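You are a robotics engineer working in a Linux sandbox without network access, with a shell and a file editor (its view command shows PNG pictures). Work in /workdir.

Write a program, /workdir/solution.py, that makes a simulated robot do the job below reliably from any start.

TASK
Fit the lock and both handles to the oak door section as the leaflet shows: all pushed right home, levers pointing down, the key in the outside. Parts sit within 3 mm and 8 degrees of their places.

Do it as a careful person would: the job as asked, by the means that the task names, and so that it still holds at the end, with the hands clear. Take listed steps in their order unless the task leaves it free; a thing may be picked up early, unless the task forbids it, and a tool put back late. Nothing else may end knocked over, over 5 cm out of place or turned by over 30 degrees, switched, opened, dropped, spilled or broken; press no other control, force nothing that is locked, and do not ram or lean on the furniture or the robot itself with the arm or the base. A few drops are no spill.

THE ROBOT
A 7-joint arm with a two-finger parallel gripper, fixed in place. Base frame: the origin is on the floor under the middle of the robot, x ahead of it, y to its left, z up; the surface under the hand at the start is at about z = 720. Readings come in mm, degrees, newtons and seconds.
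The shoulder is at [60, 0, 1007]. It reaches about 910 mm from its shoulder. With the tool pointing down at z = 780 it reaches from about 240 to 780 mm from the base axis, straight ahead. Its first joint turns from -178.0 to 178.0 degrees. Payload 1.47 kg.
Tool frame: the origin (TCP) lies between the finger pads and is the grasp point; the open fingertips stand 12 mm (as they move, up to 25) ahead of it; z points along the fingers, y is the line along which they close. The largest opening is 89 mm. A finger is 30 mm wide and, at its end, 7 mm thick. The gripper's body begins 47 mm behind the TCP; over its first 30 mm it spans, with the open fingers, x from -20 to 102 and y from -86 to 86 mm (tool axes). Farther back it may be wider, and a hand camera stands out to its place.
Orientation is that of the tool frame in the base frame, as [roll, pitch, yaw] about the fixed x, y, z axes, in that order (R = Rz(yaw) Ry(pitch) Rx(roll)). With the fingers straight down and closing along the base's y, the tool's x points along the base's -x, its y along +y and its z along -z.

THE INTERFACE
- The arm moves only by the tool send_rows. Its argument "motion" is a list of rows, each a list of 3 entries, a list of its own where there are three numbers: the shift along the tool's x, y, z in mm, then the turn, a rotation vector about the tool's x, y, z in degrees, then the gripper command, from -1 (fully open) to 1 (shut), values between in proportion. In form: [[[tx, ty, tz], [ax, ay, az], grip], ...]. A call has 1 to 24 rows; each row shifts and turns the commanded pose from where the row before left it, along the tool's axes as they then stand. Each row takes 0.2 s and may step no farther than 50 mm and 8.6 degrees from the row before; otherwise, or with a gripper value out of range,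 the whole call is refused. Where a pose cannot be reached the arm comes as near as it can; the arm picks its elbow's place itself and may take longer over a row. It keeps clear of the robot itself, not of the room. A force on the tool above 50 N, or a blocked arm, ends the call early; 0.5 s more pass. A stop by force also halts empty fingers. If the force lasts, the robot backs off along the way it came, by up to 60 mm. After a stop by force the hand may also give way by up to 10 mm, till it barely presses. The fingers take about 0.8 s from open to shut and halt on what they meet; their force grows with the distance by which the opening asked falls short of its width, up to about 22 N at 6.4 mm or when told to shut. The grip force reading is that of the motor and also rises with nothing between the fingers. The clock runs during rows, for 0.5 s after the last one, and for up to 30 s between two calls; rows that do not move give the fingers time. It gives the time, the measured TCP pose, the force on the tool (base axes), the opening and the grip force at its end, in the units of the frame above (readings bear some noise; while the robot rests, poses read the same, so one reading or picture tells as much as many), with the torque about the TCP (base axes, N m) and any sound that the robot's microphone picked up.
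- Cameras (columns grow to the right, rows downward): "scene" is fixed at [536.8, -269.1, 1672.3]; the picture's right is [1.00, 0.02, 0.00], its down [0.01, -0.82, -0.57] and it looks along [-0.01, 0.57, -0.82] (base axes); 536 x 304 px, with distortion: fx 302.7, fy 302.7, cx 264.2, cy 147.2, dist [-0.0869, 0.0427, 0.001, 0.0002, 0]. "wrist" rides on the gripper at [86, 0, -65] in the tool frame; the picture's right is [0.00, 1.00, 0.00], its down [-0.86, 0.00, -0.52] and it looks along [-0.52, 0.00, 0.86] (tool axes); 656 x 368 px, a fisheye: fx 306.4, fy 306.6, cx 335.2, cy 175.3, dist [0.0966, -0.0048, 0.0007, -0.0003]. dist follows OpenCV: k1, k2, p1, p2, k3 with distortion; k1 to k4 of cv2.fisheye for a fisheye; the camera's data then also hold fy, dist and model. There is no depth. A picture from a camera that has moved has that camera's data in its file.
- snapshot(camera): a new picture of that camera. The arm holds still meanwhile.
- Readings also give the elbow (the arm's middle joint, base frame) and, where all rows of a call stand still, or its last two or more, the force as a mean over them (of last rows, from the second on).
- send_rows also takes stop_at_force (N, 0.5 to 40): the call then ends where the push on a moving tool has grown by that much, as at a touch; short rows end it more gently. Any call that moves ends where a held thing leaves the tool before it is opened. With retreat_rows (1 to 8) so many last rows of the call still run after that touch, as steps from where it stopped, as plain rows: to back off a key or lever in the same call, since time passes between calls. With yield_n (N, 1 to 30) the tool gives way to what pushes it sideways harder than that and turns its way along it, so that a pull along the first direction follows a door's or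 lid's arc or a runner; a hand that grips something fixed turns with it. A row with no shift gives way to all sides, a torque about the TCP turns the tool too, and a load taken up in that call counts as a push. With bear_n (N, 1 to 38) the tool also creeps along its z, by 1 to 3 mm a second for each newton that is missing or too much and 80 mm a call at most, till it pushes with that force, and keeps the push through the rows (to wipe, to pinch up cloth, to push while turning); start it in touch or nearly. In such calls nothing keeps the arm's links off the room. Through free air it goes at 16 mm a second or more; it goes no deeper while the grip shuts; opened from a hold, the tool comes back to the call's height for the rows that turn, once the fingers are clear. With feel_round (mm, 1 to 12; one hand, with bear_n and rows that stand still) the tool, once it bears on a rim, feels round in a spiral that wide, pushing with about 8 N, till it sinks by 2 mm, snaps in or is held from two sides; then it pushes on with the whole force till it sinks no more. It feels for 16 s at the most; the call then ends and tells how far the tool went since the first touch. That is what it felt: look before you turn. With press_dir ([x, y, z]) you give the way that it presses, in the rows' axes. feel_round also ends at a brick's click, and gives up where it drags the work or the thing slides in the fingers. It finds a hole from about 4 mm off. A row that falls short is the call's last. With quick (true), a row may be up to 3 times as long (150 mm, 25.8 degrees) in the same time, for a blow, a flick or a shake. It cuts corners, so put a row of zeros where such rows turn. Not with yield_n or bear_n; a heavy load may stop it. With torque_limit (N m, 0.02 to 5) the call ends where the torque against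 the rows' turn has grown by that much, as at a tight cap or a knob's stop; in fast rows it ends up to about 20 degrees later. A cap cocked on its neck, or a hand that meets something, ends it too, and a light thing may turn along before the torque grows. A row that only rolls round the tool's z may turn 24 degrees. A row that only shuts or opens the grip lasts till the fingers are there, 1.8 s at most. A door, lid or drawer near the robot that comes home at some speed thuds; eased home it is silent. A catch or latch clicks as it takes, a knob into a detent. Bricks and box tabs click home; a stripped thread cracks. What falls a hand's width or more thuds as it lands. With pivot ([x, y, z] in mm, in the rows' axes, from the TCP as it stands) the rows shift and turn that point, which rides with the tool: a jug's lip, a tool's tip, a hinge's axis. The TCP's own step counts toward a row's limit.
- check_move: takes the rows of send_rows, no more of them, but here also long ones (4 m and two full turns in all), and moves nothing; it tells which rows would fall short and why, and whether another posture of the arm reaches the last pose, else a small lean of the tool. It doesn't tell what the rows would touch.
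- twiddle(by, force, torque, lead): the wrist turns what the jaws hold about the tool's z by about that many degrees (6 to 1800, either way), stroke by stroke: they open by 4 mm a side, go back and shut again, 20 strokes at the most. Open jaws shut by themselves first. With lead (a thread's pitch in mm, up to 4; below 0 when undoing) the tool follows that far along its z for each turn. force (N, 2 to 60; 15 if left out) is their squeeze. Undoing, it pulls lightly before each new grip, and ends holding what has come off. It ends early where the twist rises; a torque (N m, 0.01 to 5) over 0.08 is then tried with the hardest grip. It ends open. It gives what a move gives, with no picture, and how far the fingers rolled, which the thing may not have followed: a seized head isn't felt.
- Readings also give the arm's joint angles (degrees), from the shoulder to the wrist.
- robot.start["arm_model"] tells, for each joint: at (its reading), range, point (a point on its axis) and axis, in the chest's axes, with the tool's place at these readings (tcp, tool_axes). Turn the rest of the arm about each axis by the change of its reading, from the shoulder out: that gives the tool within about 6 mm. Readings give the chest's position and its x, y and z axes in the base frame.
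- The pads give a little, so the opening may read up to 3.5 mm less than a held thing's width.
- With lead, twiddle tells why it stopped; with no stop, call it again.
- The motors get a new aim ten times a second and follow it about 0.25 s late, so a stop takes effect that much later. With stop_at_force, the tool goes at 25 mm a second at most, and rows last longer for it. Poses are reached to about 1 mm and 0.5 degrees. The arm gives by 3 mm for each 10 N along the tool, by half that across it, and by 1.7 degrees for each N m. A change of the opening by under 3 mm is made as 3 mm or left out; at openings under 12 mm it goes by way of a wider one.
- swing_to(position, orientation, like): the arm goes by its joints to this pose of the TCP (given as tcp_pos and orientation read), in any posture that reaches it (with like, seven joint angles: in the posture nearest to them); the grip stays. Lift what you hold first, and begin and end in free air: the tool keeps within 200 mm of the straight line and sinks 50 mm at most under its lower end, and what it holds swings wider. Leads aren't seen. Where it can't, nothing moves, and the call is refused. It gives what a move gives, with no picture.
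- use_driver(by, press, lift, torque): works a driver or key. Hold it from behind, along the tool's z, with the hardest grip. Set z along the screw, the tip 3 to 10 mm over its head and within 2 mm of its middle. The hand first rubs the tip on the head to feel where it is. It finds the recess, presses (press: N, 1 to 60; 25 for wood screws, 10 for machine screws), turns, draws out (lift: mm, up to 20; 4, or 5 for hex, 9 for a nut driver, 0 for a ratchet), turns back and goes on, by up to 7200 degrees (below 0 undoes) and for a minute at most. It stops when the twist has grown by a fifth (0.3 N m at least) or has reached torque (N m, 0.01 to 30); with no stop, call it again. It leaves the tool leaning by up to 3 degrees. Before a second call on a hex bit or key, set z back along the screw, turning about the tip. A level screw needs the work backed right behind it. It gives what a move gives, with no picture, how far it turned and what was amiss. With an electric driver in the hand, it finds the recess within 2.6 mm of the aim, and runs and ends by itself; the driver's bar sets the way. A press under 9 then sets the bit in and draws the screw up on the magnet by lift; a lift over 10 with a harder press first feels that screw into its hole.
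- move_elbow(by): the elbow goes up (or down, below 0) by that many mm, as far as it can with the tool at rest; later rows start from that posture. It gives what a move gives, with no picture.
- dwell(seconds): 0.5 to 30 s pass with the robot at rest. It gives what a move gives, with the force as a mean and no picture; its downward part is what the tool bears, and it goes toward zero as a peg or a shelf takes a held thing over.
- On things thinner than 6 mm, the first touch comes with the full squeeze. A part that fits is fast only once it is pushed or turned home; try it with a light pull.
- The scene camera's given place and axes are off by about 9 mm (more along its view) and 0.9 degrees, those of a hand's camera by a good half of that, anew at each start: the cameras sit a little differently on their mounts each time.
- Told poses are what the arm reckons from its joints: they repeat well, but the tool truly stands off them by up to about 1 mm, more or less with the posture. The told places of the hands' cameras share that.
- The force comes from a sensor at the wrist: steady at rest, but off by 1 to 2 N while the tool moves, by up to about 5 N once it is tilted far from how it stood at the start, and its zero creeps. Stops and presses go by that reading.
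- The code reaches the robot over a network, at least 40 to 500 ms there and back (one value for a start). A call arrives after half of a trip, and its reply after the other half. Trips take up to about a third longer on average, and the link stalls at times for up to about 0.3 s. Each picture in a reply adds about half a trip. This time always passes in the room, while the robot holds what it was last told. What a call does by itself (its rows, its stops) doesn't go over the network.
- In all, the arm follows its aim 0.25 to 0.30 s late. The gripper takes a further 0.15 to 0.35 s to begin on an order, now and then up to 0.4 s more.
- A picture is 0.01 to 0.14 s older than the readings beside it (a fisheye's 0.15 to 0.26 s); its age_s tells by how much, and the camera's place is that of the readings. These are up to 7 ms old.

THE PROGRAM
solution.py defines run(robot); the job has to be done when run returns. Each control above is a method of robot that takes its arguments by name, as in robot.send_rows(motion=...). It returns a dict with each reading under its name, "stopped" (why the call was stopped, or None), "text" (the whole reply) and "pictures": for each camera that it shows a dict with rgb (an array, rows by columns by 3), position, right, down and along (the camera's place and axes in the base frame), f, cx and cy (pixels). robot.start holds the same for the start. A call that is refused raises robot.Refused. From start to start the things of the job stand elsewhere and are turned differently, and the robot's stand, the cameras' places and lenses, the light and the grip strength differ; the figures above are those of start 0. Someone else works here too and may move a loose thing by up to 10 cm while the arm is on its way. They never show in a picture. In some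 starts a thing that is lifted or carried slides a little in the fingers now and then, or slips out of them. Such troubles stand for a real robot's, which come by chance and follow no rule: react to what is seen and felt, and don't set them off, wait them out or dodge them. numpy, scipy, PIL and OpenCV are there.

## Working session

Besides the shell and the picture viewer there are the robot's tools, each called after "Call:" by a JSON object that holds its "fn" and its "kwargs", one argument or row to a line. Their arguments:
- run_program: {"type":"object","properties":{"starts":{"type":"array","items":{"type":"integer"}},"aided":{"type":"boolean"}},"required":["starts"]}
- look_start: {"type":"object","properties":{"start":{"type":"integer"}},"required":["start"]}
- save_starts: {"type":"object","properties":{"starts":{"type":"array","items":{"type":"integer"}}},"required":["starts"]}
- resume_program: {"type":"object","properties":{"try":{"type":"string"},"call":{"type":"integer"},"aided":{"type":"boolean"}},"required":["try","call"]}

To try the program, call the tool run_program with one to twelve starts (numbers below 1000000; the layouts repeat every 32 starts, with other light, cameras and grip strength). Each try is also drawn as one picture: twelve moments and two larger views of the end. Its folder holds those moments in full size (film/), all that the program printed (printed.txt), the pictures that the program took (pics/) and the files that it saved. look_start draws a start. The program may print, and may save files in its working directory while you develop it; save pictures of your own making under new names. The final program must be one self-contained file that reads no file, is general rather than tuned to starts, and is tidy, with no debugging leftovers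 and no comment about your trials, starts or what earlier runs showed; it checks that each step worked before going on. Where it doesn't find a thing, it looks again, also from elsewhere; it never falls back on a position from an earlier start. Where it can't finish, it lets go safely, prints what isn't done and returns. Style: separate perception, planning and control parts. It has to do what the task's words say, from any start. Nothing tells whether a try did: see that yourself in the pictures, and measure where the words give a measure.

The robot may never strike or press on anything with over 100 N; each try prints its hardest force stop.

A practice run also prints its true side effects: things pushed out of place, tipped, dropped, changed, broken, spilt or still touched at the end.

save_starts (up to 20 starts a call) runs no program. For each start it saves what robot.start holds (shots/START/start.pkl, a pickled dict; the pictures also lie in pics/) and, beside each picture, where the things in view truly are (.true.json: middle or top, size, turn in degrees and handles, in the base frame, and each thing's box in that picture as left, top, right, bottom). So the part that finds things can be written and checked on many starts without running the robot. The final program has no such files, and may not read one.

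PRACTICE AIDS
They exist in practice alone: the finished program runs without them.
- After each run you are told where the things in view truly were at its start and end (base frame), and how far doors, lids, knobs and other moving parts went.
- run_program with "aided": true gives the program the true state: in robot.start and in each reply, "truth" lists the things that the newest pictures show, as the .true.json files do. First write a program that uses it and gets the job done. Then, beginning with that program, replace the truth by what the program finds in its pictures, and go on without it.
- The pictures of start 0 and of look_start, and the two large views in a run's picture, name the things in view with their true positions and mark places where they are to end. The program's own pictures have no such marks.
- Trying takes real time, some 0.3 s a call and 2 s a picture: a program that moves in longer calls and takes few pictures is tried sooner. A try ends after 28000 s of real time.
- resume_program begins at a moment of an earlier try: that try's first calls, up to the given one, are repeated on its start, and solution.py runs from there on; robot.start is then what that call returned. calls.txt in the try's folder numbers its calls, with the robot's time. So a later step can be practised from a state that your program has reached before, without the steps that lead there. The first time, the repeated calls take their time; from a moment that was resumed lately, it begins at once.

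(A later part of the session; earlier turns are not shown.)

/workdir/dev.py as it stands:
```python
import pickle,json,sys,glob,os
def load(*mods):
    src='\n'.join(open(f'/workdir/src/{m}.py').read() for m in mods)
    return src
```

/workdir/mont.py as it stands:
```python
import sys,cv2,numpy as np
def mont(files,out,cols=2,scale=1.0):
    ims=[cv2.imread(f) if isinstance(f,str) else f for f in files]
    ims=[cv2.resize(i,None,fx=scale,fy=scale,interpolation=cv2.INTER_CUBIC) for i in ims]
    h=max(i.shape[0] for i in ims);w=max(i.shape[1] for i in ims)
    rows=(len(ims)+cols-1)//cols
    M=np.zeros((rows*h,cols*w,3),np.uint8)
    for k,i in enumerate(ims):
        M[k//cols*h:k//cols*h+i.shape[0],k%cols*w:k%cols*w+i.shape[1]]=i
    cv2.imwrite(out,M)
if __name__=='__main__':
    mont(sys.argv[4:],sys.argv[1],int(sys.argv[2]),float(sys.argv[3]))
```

```bash
cd /workdir && cat src/plan.py
```

```text
# =============================================================================
# Planning: free paths, views, and how to move a part
# =============================================================================

ARM_RADIUS = 58.0
APPROACH = 60.0                     # length of the straight way to and from a grip
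LEAST_GAP = 0.9
REGRIP_COST = 3.0


def raised(T, offset):
    """The pose moved by this offset in the base frame."""
    return shift(offset) @ T


def steepness(poses):
    """The angles between the tool's z and straight down."""
    return np.degrees(np.arccos(np.clip(-poses[..., 2, 2], -1, 1)))


def in_steps(A, B, length, angle):
    """Poses from A, left out, to B in even steps that are no larger than these."""
    count = max(1, int(np.ceil(np.max(np.divide(gap_between(A, B), (length, angle))))))
    return [blend(A, B, k / count) for k in range(1, count + 1)]


def nudged(T, way, sideways, upwards, roll):
    """The pose moved across the way, and rolled about it."""
    about = frame(T[:3, 3], Z if abs(way[2]) < 0.7 else T[:3, 1], way)
    return about @ twist((upwards, sideways, 0, 0, 0, roll)) @ inv(about) @ T


class Site:
    """A place for a part on a base, if any, reached straight along way; it meets something from depth short of it on."""

    def __init__(self, local, base=None, way=-Z, depth=0.0, cost=0.0, home=None):
        self.local, self.base, self.way, self.depth, self.cost, self.home = local, base, way, depth, cost, home

    @property
    def T(self):
        return self.local if self.base is None else self.base.T @ self.local


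class Stance:
    """The tool's pose where it takes or leaves a part, and the way by which the open hand comes or goes."""

    def __init__(self, tool, away, opening, cost, short=0.0):
        self.tool, self.away, self.opening, self.cost, self.short = tool, away, opening, cost, short


class Move:
    """A part taken with a grip and left at a site."""

    def __init__(self, grip, take, site, leave, cost):
        self.grip, self.take, self.site, self.leave, self.cost = grip, take, site, leave, cost


class Planner:
    """Finds ways for the arm among the things of the scene."""

    def __init__(self, kinematics, mount, scene):
        self.kinematics, self.mount, self.scene = kinematics, mount, scene
        column = Shape().prism(arc((0, 0), 80, count=13)[:-1], -270, 80).prism(arc((0, 0), 175, count=13)[:-1], -400, -264)
        self.body = Thing(column, shift(kinematics.shoulder))

    def obstacles(self, *left_out):
        return [*self.scene.without(*left_out), *self.scene.walls]

    def postures(self, poses, near=None):
        """Postures for the poses, and whether the arm takes them with ease."""
        q, reached = self.kinematics.inverse(np.array(poses), near)
        return q, reached & (q[:, 1] > -32) & (np.abs(q[:, 2]) < 60) & (q[:, 5] > 12) & (np.abs(q[:, 6]) < 170)

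    def gap(self, tool, opening, obstacles, limit, load=None):
        """The least gap, up to limit, from the obstacles and the bench to the hand and its load."""
        hand = Thing(hand_shape(round(opening)), tool)
        for thing in [hand] if load is None else [hand, Thing(load[0], tool @ load[1])]:
            limit = min(limit, apply(thing.T, thing.shape.outline)[:, 2].min() - self.scene.height)
            for obstacle in (*obstacles, self.body):
                limit = thing.clearance(obstacle, limit) if limit > -1 else limit
        return limit

    def arm_gap(self, q, obstacles, limit):
        """The least gap, up to limit, from the obstacles and the bench to the forearm in these postures."""
        joints = self.kinematics.forward(q)[1].swapaxes(0, 1)
        axis = np.r_[np.linspace(joints[3], joints[5], 9), np.linspace(joints[5], joints[6], 3)].reshape(-1, 3)
        gaps = [obstacle.distance(axis, ARM_RADIUS + limit + 1) for obstacle in obstacles]
        return min(limit, min([axis[:, 2].min() - self.scene.height, *gaps]) - ARM_RADIUS)

    def arm_is_free(self, poses, obstacles, least_gap=5):
        q, reached = self.postures(poses)
        return reached.all() and self.arm_gap(q, obstacles, least_gap) >= least_gap

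    # ---- paths ----

    def route(self, start, q, goal, opening, obstacles, load=None):
        """Tool poses that lead freely from start, in posture q, to the goal; None if there are none."""
        end, reached = self.postures([goal])
        heights = self.scene.height + np.array([0, 130, 200, 270, 340, 420])[int(gap_between(start, goal)[0] > 100):]
        for pull, height in itertools.product((0, 70, 160), heights) if reached[0] else ():
            tops = [self.drawn_in(raised(T, max(0, height - T[2, 3]) * Z), pull) for T in (start, goal)]
            ends, reached = self.postures(tops, [q, end[0]])
            if reached.all():
                sweep = np.linspace(*ends, int(np.abs(ends[1] - ends[0]).max() / 4) + 2)
                middle = list(self.kinematics.forward(sweep)[0])
                poses = [*in_steps(start, tops[0], 25, 6), *middle[1:-1], tops[1], *in_steps(tops[1], goal, 25, 6)]
                if self.is_free(poses, opening, obstacles, load):
                    return poses
        return None

    def drawn_in(self, T, pull):
        outward = (T[:3, 3] - self.kinematics.shoulder) * (1, 1, 0)
        return raised(T, -np.clip(np.linalg.norm(outward) - 420, 0, pull) * unit(outward))

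    def is_free(self, poses, opening, obstacles, load):
        """Whether a path keeps clear of everything, the more so the farther it is from its ends."""
        run = np.cumsum([0] + [np.dot(gap_between(A, B), (1, 1.5)) for A, B in zip(poses, poses[1:])])
        needs = np.clip(0.15 * np.minimum(run, run[-1] - run) - 1, -0.5, 20)
        q, reached = self.postures(poses)
        order = np.argsort(np.arange(len(poses)) * 0.618 % 1)
        return (self.arm_gap(q[reached], obstacles, 4) >= 4
                and all(self.gap(poses[k], opening, obstacles, needs[k], load) >= needs[k] for k in order))

    # ---- views ----

    def viewpoint(self, target, side, slant, distance):
        """The tool's pose from which the camera sees the target just clear of the fingers.

        The camera stands towards the heading side from the target, slant degrees off the vertical.
        """
        sight = self.mount.T[:3, :3] @ apply(turn(X, 8), Z)
        T = frame((0, 0, 0), level(side), -Z) @ turn(Y, np.degrees(np.arctan2(-sight[0], sight[2])) - slant)
        return raised(T, target - apply(T, self.mount.T[:3, 3] + distance * sight))

    def views(self, target, options, least_gap=25):
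        """Of the options (side, slant, distance), in their order, the tool poses that are reached and free."""
        poses, obstacles = [self.viewpoint(target, *option) for option in options], self.obstacles()
        for T, q, reached in zip(poses, *self.postures(poses)):
            if reached and self.arm_gap(q, obstacles, self.gap(T, FULL_OPENING, obstacles, least_gap)) >= least_gap:
                yield T

    def one_view_each(self, wishes):
        """For each (target, side, slant, distance) the view asked for, or one much like it."""
        changes = sorted(itertools.product((0, -20, 20), (0, -9, 9, -18, 18)), key=lambda change: np.abs(change) @ (1, 2.1))
        for target, side, slant, distance in wishes:
            yield from itertools.islice(self.views(target, [(side + a, slant + b, distance + 1.5 * abs(b)) for a, b in changes]), 1)

    def door_searches(self):
        """Rounds of views from high over the bench, each with the spots at which the door may stand."""
        base = self.kinematics.shoulder * (1, 1, 0) + BENCH_HEIGHT * Z
        spots = spots_round(base, 700)
        for sides in ((55, 25, -5), (-35, 10, 40, 80), (110, -65)):
            yield self.one_view_each((base + 500 * level(side), side, 2, 500) for side in sides), spots[cdist(spots, [base])[:, 0] > 300]

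    def bench_views(self, round_number):
        """A near and a far row of views along the bench; they differ from round to round."""
        ahead, stagger = heading(self.scene.foot[:3, 0]), (0, 50, -50)[round_number % 3]
        rows = [(-70, y, 14) for y in (-340, -120, 120, 340)] + [(150, y, -14) for y in (340, 120, -120, -340)]
        return self.one_view_each((apply(self.scene.foot, (x - abs(stagger), y + stagger, 0)), ahead - stagger / 2, slant, 405)
                                  for x, y, slant in rows)

    def door_views(self, sides):
        """Two close views of each of these sides of the door."""
        ahead = heading(self.scene.door.T[:3, 0])
        return self.one_view_each((apply(self.scene.door.T, (x, 30 * side, -50)), ahead + side * swing, slant, distance)
                                  for side in sides for x, swing, slant, distance in ((-10, 115, 32, 235), (10, 62, 50, 215)))

    def wide_views(self, centre):
        ahead = heading(centre - self.kinematics.shoulder)
        return self.one_view_each((centre, ahead + swing, slant, 390) for swing, slant in ((-70, 18), (0, -10), (70, 18)))

    def views_round(self, item, count):
        """Tool poses for close looks at the item from different sides."""
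        options = itertools.product(range(0, 360, 30), (-25, -5, 15, 35), (200, 270))
        points, others = apply(item.T, item.shape.points), self.scene.without(item)
        poses = list(self.views(item.centre, list(options), 35))
        eyes = np.array([apply(T, self.mount.T[:3, 3]) for T in poses]).reshape(-1, 3)
        shown = np.array([1 - np.any([other.hides(eye, points) for other in others], 0).mean() for eye in eyes])
        worth, chosen = 3 * shown - np.linalg.norm(eyes - item.centre, axis=1) / 200 - steepness(np.array(poses)) / 100, []
        for _ in range(min(count, len(poses))):
            spread = cdist(unit(eyes - item.centre), unit(eyes[chosen] - item.centre)).min(1, initial=0.9)
            chosen.append(np.argmax(worth + 2 * spread))
        return sorted((poses[k] for k in chosen), key=lambda T: wrap(heading(T[:, 0]) - heading(item.centre)))

    # ---- moving parts ----

    def stance(self, tool, part, width, openings, obstacles):
        """The best way for the open hand to or from a part that it holds with the tool at this pose."""
        tight, best = self.gap(tool, width, obstacles, 4), None
        for opening, away in itertools.product(openings, (-tool[:3, 2], Z)) if tight > LEAST_GAP else ():
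            opening, gap = min(opening, FULL_OPENING), tight
            poses = [raised(tool, length * away) for length in (0, 8, 20, 38, APPROACH)]
            for T in poses:
                if gap > LEAST_GAP:
                    gap = Thing(hand_shape(round(opening)), T).clearance(part, self.gap(T, opening, obstacles, gap))
            cost = (4 - gap) / 2.5 + (openings[0] - opening) / 30
            if gap > LEAST_GAP and (best is None or cost < best.cost - 0.05) and self.arm_is_free(poses[::4], obstacles):
                best = Stance(tool, away, opening, cost)
            if best is not None and gap >= tight - 0.1:
                break
        return best

    def taking(self, part, grip, obstacles):
        tool = part.T @ grip.tool
        way_up = [raised(tool, share * self.scene.lift_needed(part) * Z) for share in (0.3, 0.6, 1)]
        stance = self.stance(tool, part, grip.width, (grip.width + 16, grip.width + 9), obstacles)
        free = stance and all(self.gap(T, grip.width, obstacles, 1) >= 1 for T in way_up) and self.arm_is_free(way_up[-1:], obstacles)
        return stance if free else None

    def leaving(self, kind, grip, site, obstacles):
        most_short = FITTINGS[kind].most_short if site.home is not None else 0
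        for short in np.arange(max(0, most_short - 24), most_short + 0.1, 1.0):
            T = raised(site.T, -short * site.way)
            if short == most_short or self.gap(T @ grip.tool, grip.width, obstacles, 1.5) >= 1.5:
                break
        stance = self.stance(T @ grip.tool, Thing(kind.shape, T), grip.width, (grip.width + 9,), obstacles)
        way_in = [raised(site.T @ grip.tool, -length * site.way) for length in np.linspace(short + 4, site.depth + 20, 4)]
        if stance is None or any(self.gap(T, grip.width, obstacles, 1) < 1 for T in way_in) or not self.arm_is_free(way_in[-1:], obstacles):
            return None
        stance.short, stance.cost = short, stance.cost + short / max(most_short, 1)
        return stance

    def strain(self, tools, widths):
        """The cost of these tool poses, by their steepness and a low wrist; endless where the hand would dip into the bench."""
        up, corners = tools[:, 2, :3], np.concatenate([solid.corners for solid in hand_shape(0).solids[6:]])
        tips = up[:, 2] * fingertip(widths) - np.abs(up[:, 0]) * PAD_HALF - np.abs(up[:, 1]) * (widths / 2 + 7.5)
        clear = tools[:, 2, 3] + np.minimum(tips, (up @ corners.T).min(1)) > self.scene.height + LEAST_GAP
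        wrist = tools[:, 2, 3] - WRIST_LENGTH * up[:, 2] - self.scene.height
        return np.where(clear & (steepness(tools) < 100), (steepness(tools) / 45) ** 2 + (130 - wrist).clip(0) / 20, np.inf)

    def pairs(self, part, sites, grips, held):
        """Yield (least cost, site, grip) for all that the arm reaches, the cheapest first."""
        tools, widths = np.array([grip.tool for grip in grips]), np.array([grip.width for grip in grips])
        costs = np.array([grip.cost for grip in grips]) + (0 if held else self.strain(part.T @ tools, widths))
        usable, taken = np.flatnonzero(np.isfinite(costs)), {}
        ends = np.array([site.T @ tools[usable] for site in sites])
        costs = np.array([costs[usable] + site.cost + self.strain(poses, widths[usable]) for site, poses in zip(sites, ends)])
        costs[np.einsum("sgij,j,si->sg", ends[..., :3, :3], self.mount.T[:3, 3], [site.way for site in sites]) > 20] = np.inf
        order = np.transpose(np.unravel_index(np.argsort(costs, None)[:np.isfinite(costs).sum()], costs.shape))
        while len(order):
            new = [k for k in set(order[:100, 1]) if k not in taken]
            if new:
                taken.update(zip(new, held | self.postures(part.T @ tools[usable[new]])[1]))
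                order = order[[taken.get(k, True) for k in order[:, 1]]]
                continue
            batch, order = order[:100], order[100:]
            for s, k in batch[self.postures(ends[batch[:, 0], batch[:, 1]])[1]]:
                yield costs[s, k], sites[s], grips[usable[k]]

    def best_move(self, part, sites, grips, obstacles, held, rivals, onward=lambda site: 0):
        """The cheapest of the first few ways to bring the part to one of the sites; onward tells the cost from a site on."""
        take = lru_cache(None)(lambda grip: None if held else self.taking(part, grip, obstacles))
        moves, rests = [], {}
        for cost, site, grip in itertools.islice(self.pairs(part, sites, grips, held), 2500) if sites and grips else ():
            if len(moves) >= rivals or len(rests) > 24:
                break
            if (held or take(grip)) and np.isfinite(rests.get(site, 0)):
                leave = self.leaving(part.kind, grip, site, obstacles)
                if leave and site not in rests:
                    rests[site] = onward(site)
                if leave and np.isfinite(rests[site]):
                    moves.append(Move(grip, take(grip), site, leave, cost + leave.cost + rests[site] + (0 if held else take(grip).cost)))
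        return min(moves, key=lambda move: move.cost, default=None)

    def homes(self, kind):
        """The sites in the door that still lack a part of this kind."""
        door, taken = self.scene.door, [item.home for item in self.scene.of(kind)]
        return [Site(home @ twin, door, sign * (door.T @ home)[:3, :3] @ kind.entry, FITTINGS[kind].depth, home=k)
                for k, home in enumerate(kind.homes) if k not in taken
                for twin in kind.twins for sign in (1, -1)[:1 + kind.through]]

    def vacant(self, part, sites):
        others = [other for other in self.scene.without(part) if other.kind in PARTS + LEAFLETS]
        return [site for site in sites if all(Thing(part.shape, site.T).clearance(other, 6) >= 6 for other in others)]

    def bench_sites(self, part, attitudes):
        """Sites at free spots of the bench; the later spots and attitudes count for less."""
        return self.vacant(part, [Site(shift(spot) @ T, cost=0.1 * n + 0.3 * (k // 2))
                                  for n, spot in enumerate(self.scene.free_spots(part, 3))
                                  for k, attitude in enumerate(attitudes) for T in resting(part.shape, [attitude], 30)])

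    def stations(self, part):
        """Sites where the part can be set down to be taken anew, this time as it has to be held."""
        kind, sites = part.kind, []
        if kind in (PLATE, ROSE):
            return self.bench_sites(part, [turn(Y, roll) @ twin for roll in (0, -20, 20, -40, 40) for twin in kind.twins])
        if kind not in (LOCK, LEVER):
            return self.open_sites(part)
        for board in self.scene.of(*BOARDS):
            sites += [Site(T, board, depth=58 if kind is LEVER else 28) for T in board.kind.holders.get(kind, ())]
        if kind is LOCK and not self.scene.fitted():
            sites += [Site(shift(0, 0, 6.5) @ turn(Z, a) @ turn(X, b) @ shift(0, 0, 35), self.scene.door, cost=1.0)
                      for a in (0, 180) for b in (-90, 90)]
        return self.vacant(part, sites)

    def open_sites(self, part):
        """Sites where the part would lie as it does now, but with room all round."""
        return self.bench_sites(part, [max(part.kind.attitudes, key=lambda attitude: attitude[2, :3] @ part.T[2, :3])])

    def next_move(self, part, grip=None, stops=2, at=None):
        """The part's next move on its way into the door, with so many stops at most; None if there is none.

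        grip is the one in which it is held by now; at is a pose for a rough plan from there.
        """
        held, start, obstacles = grip is not None, part if at is None else Item(part.kind, at), self.obstacles(part)
        grips, rough = [grip] if held else FITTINGS[part.kind].grips, at is not None
        move = self.best_move(start, self.homes(part.kind), [grip for grip in grips if grip.exact], obstacles, held, 1 if rough else 30)
        for later, sites in enumerate((self.stations, self.open_sites)[:stops]):
            def onward(site):
                rest = self.next_move(part, None, later, site.T)
                return np.inf if rest is None else rest.cost + REGRIP_COST

            if move is None or move.cost > (2 * later + 1) * (REGRIP_COST + 2):
                detour = self.best_move(start, sites(part), grips, obstacles, held, 1 if rough else (8, 2)[later], onward)
                move = min(filter(None, (move, detour)), key=lambda move: move.cost, default=None)
        return move

    def carry_on(self, part, grip, move):
        """The move as planned, with the grip as it has turned out; failing that, a new one."""
        obstacles = self.obstacles(part)
        return self.best_move(part, [move.site], [grip], obstacles, True, 1) or self.next_move(part, grip)

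    def over_free_spots(self, part, held):
        """Poses of the tool, pointing down, that hold the part a little over free spots of the bench."""
        for spot, swing in itertools.product(self.scene.free_spots(part, 3), (0, 60, -60)):
            T = frame(spot, level(heading(spot) + swing), -Z)
            outline = apply(T @ held, part.shape.outline)
            yield raised(T, spot - np.r_[outline[:, :2].mean(0), outline[:, 2].min() - APPROACH])

    def pushing(self, part, way):
        """The opening, and the tool's poses over, before and at the end of a push that brings the part home."""
        fitting, home = FITTINGS[part.kind], self.scene.home_of(part)
        back = apply(home, fitting.back * (1, np.sign(way @ home[:3, 1]) if part.kind.through else 1, 1))
        tip, short = fingertip(fitting.straddle), (home - part.T)[:3, 3] @ way
        if part.kind is LOCK:
            end = frame(back + tip * Z, home[:3, 0] + home[:3, 1], -Z)
        else:
            end = frame(back - PAD_HALF * way + (tip - 5) * Z, -way, -Z)
        start = raised(end, -(max(short, 0) + 8) * way)
        return fitting.straddle, raised(start, 40 * Z), start, raised(end, (0 if part.kind.through or part.kind is KEY else 4) * way)
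```

```bash
cd /workdir && cat src/arm.py src/job.py src/debug.py build.py
```

```text
# =============================================================================
# Control: the arm, the hand and the hand camera
# =============================================================================

MOST_ROWS = 24


class Setback(Exception):
    """A step went wrong in a way that calls for a new look and a new plan."""


def told_pose(reply):
    return pose(Rotation.from_euler("xyz", reply["orientation"], degrees=True).as_matrix(), reply["tcp_pos"])


class Arm:
    """Moves the tool and keeps track of it; the readings' noise is smoothed while it goes as told."""

    def __init__(self, robot):
        self.robot, self.opening = robot, FULL_OPENING
        self.note(robot.start)
        view = robot.start["pictures"]["wrist"]
        self.mount = Mount(inv(self.tool) @ frame(view["position"], view["right"], view["along"]))

    def note(self, reply, aim=None):
        self.tool, self.q = told_pose(reply), np.array(reply["joint angles"], float)
        self.width, self.force = max(0.0, reply["width"]), np.array(reply["wrist_force"], float)
        if aim is not None and np.all(np.less(gap_between(aim, self.tool), (1.0, 0.4))):
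            self.tool = blend(aim, self.tool, 0.3)

    def send(self, poses, **options):
        """One call through these poses; whether it ran to its end."""
        steps = [untwist(inv(A) @ B).tolist() for A, B in zip([self.tool, *poses], poses)]
        reply = self.robot.send_rows(motion=[[step[:3], step[3:], 1 - 2 * self.opening / FULL_OPENING] for step in steps], **options)
        self.note(reply, None if reply["stopped"] else poses[-1])
        return not reply["stopped"]

    def follow(self, poses, **options):
        """Lead the tool through the poses and let it come to rest; whether it got there."""
        poses = [T for A, B in zip([self.tool, *poses], [*poses, poses[-1]]) for T in in_steps(A, B, 44, 7.5)]
        while poses:
            poses[:1] = in_steps(self.tool, poses[0], 48, 8.3)
            batch, poses = poses[:MOST_ROWS], poses[MOST_ROWS:]
            if not self.send(batch, **options) or gap_between(self.tool, batch[-1])[0] > 20:
                return False
        return True

    def slide(self, goal, step, force=None):
        """Go straight to the goal in steps of this length, or until the push grows by force."""
        return self.follow(in_steps(self.tool, goal, step, 3), **({"stop_at_force": force} if force else {}))

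    def open_to(self, opening):
        if abs(opening - self.opening) > 0.5:
            self.opening = min(opening, FULL_OPENING)
            self.send([self.tool])
            self.send([self.tool])

    def picture(self):
        return Picture(self.robot.snapshot(camera="wrist")["pictures"]["wrist"], self.tool, self.width, self.mount)
# =============================================================================
# Control: the job
# =============================================================================

TOUCH = 4.0                         # N
MOST_FEEDS = 16
FEELS = [(0, 0, 0), (0, 0.7, 0), (0, -0.7, 0), (0.7, 0, 0), (-0.7, 0, 0), (0, 0, 2), (0, 0, -2),
         (0, 1.4, 0), (0, -1.4, 0), (1.0, 1.0, 0), (-1.0, -1.0, 0), (1.0, -1.0, 0), (-1.0, 1.0, 0)]     # sideways, upwards, roll


class Load:
    """A part between the pads, and its pose in the tool frame."""

    def __init__(self, part, grip, tool):
        self.part, self.contact, self.exact = part, grip.contact, grip.exact
        self.held = grip.contact.seated(inv(tool) @ part.T)

    @property
    def grip(self):
        return Grip(self.contact, inv(self.held), 0.0, self.exact)


class Job:
    """Finds the parts, and fits them one by one."""

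    def __init__(self, robot):
        self.arm, self.scene, self.load = Arm(robot), Scene(), None
        self.planner = Planner(Kinematics(robot.start), self.arm.mount, self.scene)

    # ---- going and looking ----

    def travel(self, goal):
        """Go to the goal by a free way; whether there is one."""
        load = self.load and (self.load.part.shape, self.load.held)
        obstacles = self.planner.obstacles(self.load and self.load.part)
        poses = self.planner.route(self.arm.tool, self.arm.q, goal, self.arm.width, obstacles, load)
        if poses is not None and not self.arm.follow(poses):
            raise Setback("the arm was stopped on its way")
        self.feel_load()
        return poses is not None

    def go_to(self, goal):
        if not self.travel(goal):
            raise Setback("there is no free way")

    def look_from(self, poses):
        return [self.arm.picture() for T in poses if self.travel(T)]

    def survey(self):
        """Find the door, set the camera's place by it, and find all else."""
        pictures = []
        for views, spots in self.planner.door_searches():
            pictures += self.look_from(views)
            if self.scene.find_door(spots, pictures):
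                break
        else:
            raise Setback("the door section is not to be seen")
        pictures += self.look_from(self.planner.bench_views(0))
        self.scene.calibrate(pictures)
        self.scene.find_missing(pictures, self.scene.door.centre, BENCH_RADIUS)
        self.scene.calibrate(pictures + self.look_from(self.planner.door_views((-1, 1))))

    def search(self, round_number):
        """Look over the whole bench again, each round from other places."""
        pictures = self.look_from(self.planner.bench_views(round_number))
        self.scene.review(pictures, self.scene.door.centre, BENCH_RADIUS)
        self.scene.map_bench(pictures)
        self.scene.find_missing(pictures, self.scene.door.centre, BENCH_RADIUS)

    def examine(self, thing, count):
        """Look closely at this thing and its neighbours, and more widely for any that are gone."""
        centre = thing.centre
        pictures = self.look_from(self.planner.views_round(thing, count))
        if self.scene.review(pictures, centre, 130):
            pictures += self.look_from(self.planner.wide_views(centre))
            self.scene.review(pictures, centre, 250)
            self.scene.find_missing(pictures, centre, 200)
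            raise Setback("something is not where it was")

    # ---- holding ----

    def feel_load(self):
        if self.load and abs(self.arm.width - self.load.contact.width) > 3.5:
            self.lose_load()

    def lose_load(self):
        part, self.load = self.load.part, None
        self.scene.items.remove(part)
        raise Setback(f"the {part.kind.name} slipped from the fingers")

    def watch_load(self):
        """Take a picture, and see in it how the load sits in the fingers."""
        self.feel_load()
        picture, part = self.arm.picture(), self.load.part
        part.T = picture.tool @ self.load.held
        self.scene.follow_held(part, self.load.contact, picture)
        self.load.held = inv(picture.tool) @ part.T
        return picture

    def pick(self, part, move):
        take, grip = move.take, move.grip
        self.arm.open_to(take.opening)
        self.go_to(raised(take.tool, APPROACH * take.away))
        try:
            for gap, step in ((20, 4), (0, 1.0)):
                if not self.scene.confirm(part, self.arm.picture()):
                    raise Setback(f"the {part.kind.name} is not where it was")
                goal = raised(part.T @ grip.tool, gap * take.away)
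                if not self.arm.slide(goal, step, TOUCH) and gap_between(self.arm.tool, goal)[0] > 2.5:
                    raise Setback(f"the hand met something on its way to the {part.kind.name}")
            self.scene.confirm(part, self.arm.picture())
            load = Load(part, grip, self.arm.tool)
            self.arm.open_to(0)
            if abs(self.arm.width - grip.width) > 2.5:
                raise Setback(f"the fingers did not close right on the {part.kind.name}")
            if not self.arm.slide(raised(self.arm.tool, self.scene.lift_needed(part) * Z), 4, 14):
                raise Setback(f"the {part.kind.name} does not come up")
        except Setback:
            self.let_go(take)
            raise
        self.load = load
        self.watch_load()

    def let_go(self, stance):
        self.load = None
        self.arm.open_to(stance.opening)
        self.arm.slide(raised(self.arm.tool, 12 * stance.away), 3)
        self.arm.slide(raised(self.arm.tool, (APPROACH - 12) * stance.away), 12)

    def set_down(self):
        """Lower the load onto a free spot of the bench, however it comes to lie."""
        part = self.load.part
        any(self.travel(T) for T in self.planner.over_free_spots(part, self.load.held))
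        height = apply(self.arm.tool @ self.load.held, part.shape.outline)[:, 2].min() - self.scene.height
        self.arm.slide(raised(self.arm.tool, -(height + 10) * Z), 1.5, TOUCH)
        part.T = self.arm.tool @ self.load.held
        self.let_go(Stance(self.arm.tool, Z, self.arm.width + 12, 0))

    # ---- putting in ----

    def aim(self, site):
        """Look at the load and the site; where the load has to go, by the arm's own reckoning."""
        picture = self.watch_load()
        told = picture.tool
        return told @ inv(self.scene.register(picture, site.base)) @ self.scene.target(self.load.part, site, picture)

    def lead(self, target, site, short, step, force=TOUCH):
        """Lead the load to this far short of the target; how far short it comes to be."""
        self.arm.slide(raised(target, -short * site.way) @ inv(self.load.held), step, force)
        return (target - self.arm.tool @ self.load.held)[:3, 3] @ site.way

    def feed(self, target, site, short, end):
        """Lead the load on from this far short of the target, slowly at first; how far short it comes to be."""
        for goal, step in ((max(end, short - 12), 0.6), (end, 1.2)):
            if short > goal and (short := self.lead(target, site, goal, step)) > goal + 1:
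                break
        return short

    def put(self, move):
        """Bring the load to its site. Where it meets a lead-in it is moved as that pushes it; on a rim it feels round."""
        site, part = move.site, self.load.part
        self.go_to(raised(site.T, -(site.depth + 28) * site.way) @ inv(self.load.held))
        short = self.lead(self.aim(site), site, site.depth + 4, 4)
        end, enough = (-1.5, 3) if site.home is None else (move.leave.short, max(FITTINGS[part.kind].most_short, move.leave.short + 1.5))
        offset, feels, unloaded = np.zeros(3), itertools.cycle(FEELS), self.arm.force
        feel = next(feels)
        for _ in range(MOST_FEEDS if site.depth else 1):
            target = nudged(raised(self.aim(site), offset), site.way, *feel)
            self.lead(target, site, short, 1.0, None)
            short = self.feed(target, site, short, end)
            if short < enough:
                break
            push = self.arm.force - unloaded
            sideways = push - (push @ site.way) * site.way
            if np.linalg.norm(sideways) > 0.6 and np.linalg.norm(offset) < 4:
                offset = offset + 0.6 * unit(sideways)
            else:
                feel = next(feels)
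            short = self.lead(target, site, short + 2.5, 1.5, None)
        else:
            self.lead(target, site, site.depth + 28, 3, None)
            raise Setback(f"the {part.kind.name} does not go in")
        self.feel_load()
        self.scene.place(part, site, max(short, 0))
        self.let_go(move.leave)

    def push(self, part, way, force):
        """Push a part that is in the door towards its home, with the fingers."""
        opening, above, start, end = self.planner.pushing(part, way)
        self.arm.open_to(opening)
        self.go_to(above)
        picture = self.arm.picture()
        bias = picture.tool.copy() @ inv(self.scene.register(picture, self.scene.door))
        if self.arm.slide(bias @ start, 4, TOUCH):
            self.arm.slide(bias @ end, 1.0, force)
            part.T = self.scene.home_of(part)
            self.arm.slide(bias @ raised(end, -10 * way), 5)
        self.arm.slide(raised(self.arm.tool, APPROACH * Z), 15)

    def make_good(self, sides):
        """Look at the door from these sides, and push home whatever stands out; whether all is home."""
        for force in (12, 25, 38, None):
            proud = self.scene.inspect(self.look_from(self.planner.door_views(sides)))
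            for part, way in proud if force else ():
                self.push(part, way, force)
            if not proud:
                return True
        return False

    def advance(self, part):
        """Move the part once: into the door, or to where it can be taken better."""
        self.examine(part, 3)
        move = self.planner.next_move(part)
        if move is None:
            raise Setback(f"there is no way to take the {part.kind.name}")
        if move.site.base in self.scene.of(*BOARDS):
            self.examine(Thing(part.shape, move.site.T), 2)
        self.pick(part, move)
        move = self.planner.carry_on(part, self.load.grip, move)
        if move is None:
            raise Setback(f"the {part.kind.name} sits badly in the fingers")
        self.put(move)
        if part.home is not None:
            self.push(part, move.site.way, 10)
            self.make_good(self.scene.sides_of(move.site.way))

    def fit_all(self, kinds):
        """Fit all parts of these kinds; whether that worked."""
        setbacks, searches = Counter(), itertools.count(1)
        for _ in range(8 * sum(len(kind.homes) for kind in kinds)):
            loose = [part for part in self.scene.of(*kinds) if part.home is None]
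            if not loose and not any(map(self.scene.lacks, kinds)):
                return True
            part = min(loose, key=lambda part: (setbacks[part], kinds.index(part.kind)), default=None)
            try:
                self.advance(part) if part else self.search(next(searches))
            except Setback as setback:
                print(f"Trying again: {setback}.")
                setbacks[part] += 1
                if self.load:
                    self.set_down()
        return False

    def run(self):
        self.survey()
        for kinds in STEPS:
            if not self.fit_all(kinds):
                break
        else:
            self.make_good((-1, 1))


def run(robot):
    Job(robot).run()


# ---------------- development harness ----------------
import pickle, time, base64, traceback, zlib
np.set_printoptions(suppress=True, linewidth=200, precision=1)
class G: calls=0; truth=[]; shots=[]; job=None; t0=0; log=None; clock=0; text=''
def L(*a):
    print(f'[{G.calls}]',*a,file=G.log,flush=True)
class Counting:
    def __init__(s,r): s.r=r; s.start=r.start; s.Refused=r.Refused
    def __getattr__(s,n):
        f=getattr(s.r,n)
        def g(**k):
            rep=f(**k); G.calls+=1; G.clock=rep.get('clock',G.clock)
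            if n=='snapshot':
                G.truth=rep.get('truth') or []; G.view={a:b for a,b in rep['pictures']['wrist'].items() if a!='rgb'}
            else:
                G.text=rep['text']; ex=[l for l in G.text.split('\n') if any(w in l for w in('sound','hear','click','thud'))]
                if (rep['stopped'] and 'as much as was asked' not in rep['stopped']) or ex: L('   stop:',str(rep['stopped']).replace('stopped in ','').replace('the force on the tool changed by as much as was asked','F').replace('; the commanded pose now lies on the row\'s line, as far along as the tool got','')[:110],'F',np.array(rep['wrist_force']),ex)
            return rep
        return g
ALLK=(DOOR,)+BOARDS+LEAFLETS+PARTS
NAMES={'lock':'sash lock','cylinder':'lock cylinder','spindle':'square spindle','keyhole plate':'keyhole plate','rose':'lever rose','lever':'steel lever','key':'door key'}
def terr(item):
    e=[item.centre-x['centre'] for x in G.truth if x['name']==NAMES.get(item.kind.name,item.kind.name)]
    return min(e,key=np.linalg.norm) if e else None
def state(job):
    sc=job.scene
    return dict(items=[(ALLK.index(i.kind),i.T,i.support,i.home) for i in sc.items],mount=job.arm.mount.T,opening=job.arm.opening,calls=G.calls,tool=job.arm.tool)
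def wrapm(cls,name,before=None,after=None):
    f=getattr(cls,name)
    def g(*a,**k):
        t=time.process_time(); b=before(*a,**k) if before else None
        r=f(*a,**k)
        if after: after(r,b,time.process_time()-t,*a,**k)
        return r
    setattr(cls,name,g)
def dl(T): return apply(inv(G.job.scene.foot),T[:3,3]).round()
def desc(m):
    if m is None: return 'NONE'
    f=lambda s:f"{steepness(s.tool):.0f}/{wrap(heading(s.tool[:,0])-heading(s.tool[:3,3]-(60,0,0))):.0f} {s.cost:.1f}" if s else '-'
    return f"{'HOME%d'%m.site.home if m.site.home is not None else 'st'+str(dl(m.site.T))} c{m.cost:.1f} take {f(m.take)} leave {f(m.leave)} sh{m.leave.short:.0f}"
def _pic(r,b,t,arm):
    if len(G.shots)%10==9: save()
    G.shots.append(dict(G.view,call=G.calls,T=arm.tool,width=arm.width,truth=G.truth,state=state(G.job),held=G.job.load and G.job.load.part in G.job.scene.items and (G.job.scene.items.index(G.job.load.part),G.job.load.held)))
wrapm(Arm,'picture',None,_pic)
def _adv(job,part):
    G.states[G.calls]=dict(state(job),bench=job.scene.bench); save()
    L(f'== {part.kind.name} at {dl(shift(part.centre))} clock {G.clock:.0f} cpu {time.process_time():.0f} wall {time.time()-G.t0:.0f}')
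wrapm(Job,'advance',_adv)
wrapm(Job,'survey',None,lambda r,b,t,job:L('survey',f'door {job.scene.door.T[:3,3]} {job.scene.door.support:.2f}',' '.join(f'{i.kind.name[:4]} {i.support:.2f}' for i in job.scene.items[1:]),f'{t:.0f}s'))
wrapm(Scene,'review',lambda sc,*a:{i:i.T for i in sc.items},lambda r,b,t,sc,P,*a:L(' review',len(P),' '.join(f"{i.kind.name[:6]} {i.support:.2f} d{np.linalg.norm(apply(T,i.shape.centre)-i.centre):.1f}/{gap_between(T,i.T)[1]:.0f}"+(' GONE' if i in r else '') for i,T in b.items() if T is not i.T),f'{t:.0f}s'))
wrapm(Scene,'find_missing',lambda sc,*a:list(sc.items),lambda r,b,t,sc,*a:L(' found',' '.join(f'{i.kind.name[:6]} {i.support:.2f} {dl(shift(i.centre))}' for i in sc.items if i not in b),f'{t:.0f}s'))
wrapm(Planner,'next_move',None,lambda r,b,t,pl,part,grip=None,stops=2,at=None:at is None and L(' plan',desc(r),f'{t:.0f}s'))
wrapm(Planner,'carry_on',None,lambda r,b,t,*a:L(' carry',desc(r)))
wrapm(Planner,'route',None,lambda r,b,t,*a:(r is None or t>2) and L(' route',r and len(r),f'{t:.0f}s'))
wrapm(Scene,'confirm',lambda sc,p,pic:p.T,lambda r,b,t,sc,p,pic:L(f' confirm {p.support:.2f}',untwist(inv(b)@p.T),'err',terr(p)))
wrapm(Scene,'follow_held',lambda sc,p,c,pic:p.T,lambda r,b,t,sc,p,c,pic:L(f' held {p.support:.2f} w{G.job.arm.width:.1f}',untwist(inv(b)@p.T),'err',terr(p),f'{t:.1f}s'))
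wrapm(Scene,'register',lambda sc,pic,base:pic.tool,lambda r,b,t,sc,pic,base:base is not None and G.verbose and L('  reg',(r-b)[:3,3]@sc.door.T[:3,:3]))
wrapm(Scene,'target',None,lambda r,b,t,sc,p,site,pic:p.kind.anchor and site.home is not None and L('  anchor',(r-site.T)[:3,3]@sc.door.T[:3,:3]))
wrapm(Job,'lead',None,lambda r,b,t,job,T,site,short,*a:(abs(r-short)>0.8 or a[0]==1.2 or short==site.depth+4) and L(f'  lead {short:.1f} -> {r:.1f} F',job.arm.force@job.scene.door.T[:3,:3],'off',(T-site.T)[:3,3]@job.scene.door.T[:3,:3]))
wrapm(Job,'push',lambda job,p,w,f:L(' push',p.kind.name,f))
wrapm(Arm,'slide',None,lambda r,b,t,arm,goal,step,force=None:not r and not G.job.load and L(f'  slide stop {gap_between(arm.tool,goal)[0]:.1f} short F',arm.force@G.job.scene.door.T[:3,:3]))
wrapm(Job,'pick',None,lambda r,b,t,job,*a:L(' picked F',job.arm.force))
def _insp(r,b,t,sc,P):
    L(' inspect',len(P),' '.join(f"{i.kind.name[:6]}{i.home} {i.support:.2f} {untwist(inv(sc.home_of(i))@i.T)}" for i,T in b.items() if T is not i.T),'PROUD',[p.kind.name for p,w in r],f'{t:.0f}s')
wrapm(Scene,'inspect',lambda sc,*a:{i:i.T for i in sc.fitted()},_insp)
def _init(s,*a):
    Exception.__init__(s,*a); L('SETBACK',*a)
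Setback.__init__=_init
def save(): pickle.dump(dict(shots=G.shots,states=G.states,start=G.start),open('dev.pkl','wb'))
def run(robot):
    G.t0=time.time(); G.log=open('log.txt','w'); G.states={}; G.verbose=True; G.shots=[]; G.calls=0
    robot=Counting(robot)
    if RESUME:
        R=pickle.loads(zlib.decompress(base64.b64decode(RESUME))); robot.start=dict(robot.start,**R['start']); G.calls=R['calls']
    G.start={k:robot.start[k] for k in('arm_model','chest position')}; G.start['pictures']={'wrist':{k:v for k,v in robot.start['pictures']['wrist'].items() if k!='rgb'}}
    if RESUME and 'tcp_pos' not in robot.start: robot.start.update(robot.r.send_rows(motion=[[[0,0,0],[0,0,0],1-2*R['opening']/FULL_OPENING]]),pictures=G.start['pictures']); G.calls+=1
    job=G.job=Job(robot)
    if RESUME:
        sc=job.scene; job.arm.mount.T=R['mount']; job.arm.opening=R['opening']; sc.bench=R['bench']
        for k,T,s,h in R['items']: i=Item(ALLK[k],T); i.support=s; i.home=h; sc.items.append(i)
        sc.door=sc.items[0]; sc.put_up_walls(); job.survey=lambda:None
    if STOP is not None:
        global STEPS
        STEPS=STEPS[:STOP]
    try: job.run()
    except Exception: L(traceback.format_exc()); print(traceback.format_exc()[-200:])
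    finally: L(f'END clock {G.clock:.0f} cpu {time.process_time():.0f} wall {time.time()-G.t0:.0f}'); save()
import sys,pickle,base64,zlib
# build.py final | build.py dev [stop=N] [run=DIR call=N]
MODS='geo shape models cam fit kinds scene kin grips plan arm job'.split()
src='\n\n'.join(open(f'src/{m}.py').read().rstrip('\n')+'\n' for m in MODS)
kw=dict(a.split('=') for a in sys.argv[2:])
if sys.argv[1]=='dev':
    res=None
    if 'run' in kw:
        D=pickle.load(open(f"runs/{kw['run']}/dev.pkl",'rb')); R=dict(D['states'][int(kw['call'])],start=D['start'])
        R['bench']=R['bench'].round(1)
        res=base64.b64encode(zlib.compress(pickle.dumps(R))).decode()
    src+=f"\nRESUME={res!r}\nSTOP={kw.get('stop')}\n"+open('src/debug.py').read()
    if 'extra' in kw: src+=open(kw['extra']).read()
open('solution.py','w').write(src)
```

```bash
cd /workdir && cat ov.py oz.py lab.py; ls runs; ls runs/023_start0 runs/023_start0/film; cat shots/0/*.true.json | head -c 3000
```

```text
from lab import *
from PIL import Image
kw_off=os.environ.get("OFF",0)
ALLK=(DOOR,)+BOARDS+LEAFLETS+PARTS
def load_run(run):
    return pickle.load(open(f'runs/{run}/dev.pkl','rb'))
def shot(run,D,call,after=True):
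    """picture at this call, scene as of the next picture (after) or before"""
    k=[s['call'] for s in D['shots']].index(call); s=D['shots'][k]
    st=D['shots'][k+1]['state'] if after and k+1<len(D['shots']) else s['state']
    sc=Scene()
    for kk,T,su,h in st['items']: i=Item(ALLK[kk],T); i.support=su; i.home=h; sc.items.append(i)
    sc.door=sc.items[0] if sc.items else None
    f=sorted(glob.glob(f'runs/{run}/pics/*_wrist.png'),key=lambda n:int(os.path.basename(n).split('_')[0])); f=f[len(f)-len(D['shots'])+k-int(kw_off):]
    p=Picture(dict(s,rgb=np.array(Image.open(f[0]).convert('RGB'))),s['T'],s['width'],Mount(st['mount']))
    part=None
    if s['held']:
        h=D['shots'][k+1]['held'] if after and k+1<len(D['shots']) and D['shots'][k+1]['held'] else s['held']
        part=sc.items[h[0]]; part.T=s['T']@h[1]
    return p,sc,part,s
if __name__=='__main__':
    run=sys.argv[1]; D=load_run(run); kw=dict(a.split('=') for a in sys.argv[2:] if '=' in a); ims=[]
    for c in [int(a) for a in sys.argv[2:] if '=' not in a]:
        p,sc,part,s=shot(run,D,c,kw.get('after','1')=='1')
        crop=eval(kw.get('crop','None'))
        ims.append(draw(p,[] if 'plain' in kw else sc.items,float(kw.get('scale',1)),crop,label=c))
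    n=int(kw.get('cols',2)); ims+=[0*ims[0]]*(-len(ims)%n)
    cv2.imwrite('ov.png',np.vstack([np.hstack(ims[i:i+n]) for i in range(0,len(ims),n)]))
def scene_at(D,call):
    st=D['states'][call]; sc=Scene(); sc.bench=st['bench']
    for kk,T,su,h in st['items']: i=Item(ALLK[kk],T); i.support=su; i.home=h; sc.items.append(i)
    sc.door=sc.items[0]; sc.put_up_walls()
    return sc,Planner(Kinematics(D['start']),Mount(st['mount']),sc),st
from ov import *
# zoomed crops round a kind: oz.py RUN KINDINDEX calls...
def zoom(p,things,centre,R,others,size=420,label='',plain=False):
    c=p.project(centre); r=R*p.focal[0]/np.linalg.norm(centre-p.eye); k=size/(2*r)
    A=np.array([[k,0,size/2-k*c[0]],[0,k,size/2-k*c[1]]])
    im=cv2.warpAffine(np.ascontiguousarray(p.rgb[:,:,::-1]),A,(size,size),flags=cv2.INTER_CUBIC)
    for t in [] if plain else things:
        e=Edges(p,t,list(things)+list(others),2)
        if len(e.points):
            for o,w in zip(e.origin,e.misses(1.0)[1]): cv2.circle(im,tuple((A@np.r_[o,1]*16).astype(int)),18,(0,255,0) if w>0.35 else (0,0,255),-1,cv2.LINE_AA,4)
    cv2.putText(im,str(label),(4,16),0,0.55,(0,255,255),2); return im
def grid(ims,n):
    ims=ims+[0*ims[0]]*(-len(ims)%n); cv2.imwrite('ov.png',np.vstack([np.hstack(ims[i:i+n]) for i in range(0,len(ims),n)]))
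if __name__=='__main__':
    run=sys.argv[1]; D=load_run(run); kind=globals()[sys.argv[2]]; kw=dict(a.split('=') for a in sys.argv[3:] if '=' in a); ims=[]
    calls=[s['call'] for s in D['shots']]; want=[]
    for a in sys.argv[3:]:
        if '-' in a and '=' not in a: lo,hi=map(int,a.split('-')); want+=[c for c in calls if lo<=c<=hi]
        elif '=' not in a: want.append(int(a))
    for c in want:
        p,sc,part,s=shot(run,D,c,kw.get('after','1')=='1')
        if 'scene' in kw: sc=shot(run,D,int(kw['scene']),False)[1]
        it=part if part is not None and part.kind is kind else min(sc.of(kind),key=lambda i:np.linalg.norm(p.project(i.centre)-p.centre)+np.linalg.norm(i.centre-p.eye))
        for plain in ([True,False] if 'both' in kw else ['plain' in kw]):
            ims.append(zoom(p,[it]+([sc.door]+[f for f in sc.fitted() if f is not it] if 'door' in kw else []),it.centre+eval(kw.get('off','0')),float(kw.get('R',it.shape.radius*1.3)),sc.without(it),int(kw.get('size',420)),c,plain))
    grid(ims,int(kw.get('cols',3)))
from dev import *
import time
from mont import mont
MODS=['geo','shape','models','cam','fit','kinds','scene','kin','grips','plan']
exec(load(*MODS))
np.set_printoptions(suppress=True,linewidth=170,precision=2)
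NOMINAL=twist([86.2,0,-64.3,-24.38,-24.35,87.6])
def pictures(run,mount=None):
    S=pickle.load(open(f'runs/{run}/shots.pkl','rb')); m=Mount(NOMINAL.copy() if mount is None else mount)
    return [Picture(s,s['T'],s['width'],m) for s in S],S
def draw(p,things,scale=2,crop=None,others=(),label=''):
    im=cv2.resize(np.ascontiguousarray(p.rgb[:,:,::-1]),None,fx=scale,fy=scale,interpolation=cv2.INTER_CUBIC)
    for t in things:
        e=Edges(p,t,list(things)+list(others),2)
        if not len(e.points): continue
        w,tr=e.misses(1.0)
        for o,k in zip(e.origin,tr):
            cv2.circle(im,tuple((((o+0.5)*scale-0.5)*16).astype(int)),16,(0,255,0) if k>0.35 else (0,0,255),-1,cv2.LINE_AA,4)
    if crop is not None: im=np.ascontiguousarray(im[int(max(0,crop[1])*scale):int(crop[3]*scale),int(max(0,crop[0])*scale):int(crop[2]*scale)])
    if label and im.size: cv2.putText(im,str(label),(4,16),0,0.55,(0,255,255),2)
    return im
def truths(S):
    seen={}
    for s in S:
        for t in s.get('truth') or []: seen[(t['name'],tuple(t['centre']))]=t
    return list(seen.values())

NAMES={'lock':'sash lock','cylinder':'lock cylinder','spindle':'square spindle','keyhole plate':'keyhole plate','rose':'lever rose','lever':'steel lever','key':'door key'}
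def err(item,TR):
    return min([np.linalg.norm(item.centre-x['centre']) for x in TR if x['name']==NAMES.get(item.kind.name,item.kind.name)] or [-1])
ALL={k.name+str(i):k for i,k in enumerate((DOOR,)+BOARDS+LEAFLETS+PARTS)}
def dump(sc,mount,f): pickle.dump(([( [n for n in ALL if ALL[n] is i.kind][0],i.T,i.support) for i in sc.items],sc.bench,mount.T),open(f,'wb'))
def undump(f):
    it,b,M=pickle.load(open(f,'rb')); sc=Scene(); sc.bench=b
    for n,T,s in it: i=Item(ALL[n],T); i.support=s; sc.items.append(i)
    sc.door=sc.items[0]; sc.put_up_walls(); return sc,M

KIN=Kinematics(pickle.load(open('/workdir/shots/0/start.pkl','rb')))
002_start1
004_start0
005_start0
006_start0
007_start0
008_start0
009_start0
010_start0
011_start0
012_start0
013_start0
014_start0
015_start1
016_start3
017_start3
018_start3
019_start3
020_start0
020_start1
020_start11
020_start2
020_start21
020_start23
020_start25
020_start5
021_start0
022_start0
023_start0
runs/023_start0:
calls.txt
dev.pkl
film
film.png
log.txt
pics
printed.txt
solution.py

runs/023_start0/film:
00_105s.png
01_157s.png
02_203s.png
03_286s.png
04_359s.png
05_501s.png
06_626s.png
07_866s.png
08_1071s.png
09_1473s.png
10_1733s.png
11_2011s.pngcat: 'shots/0/*.true.json': No such file or directory
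```

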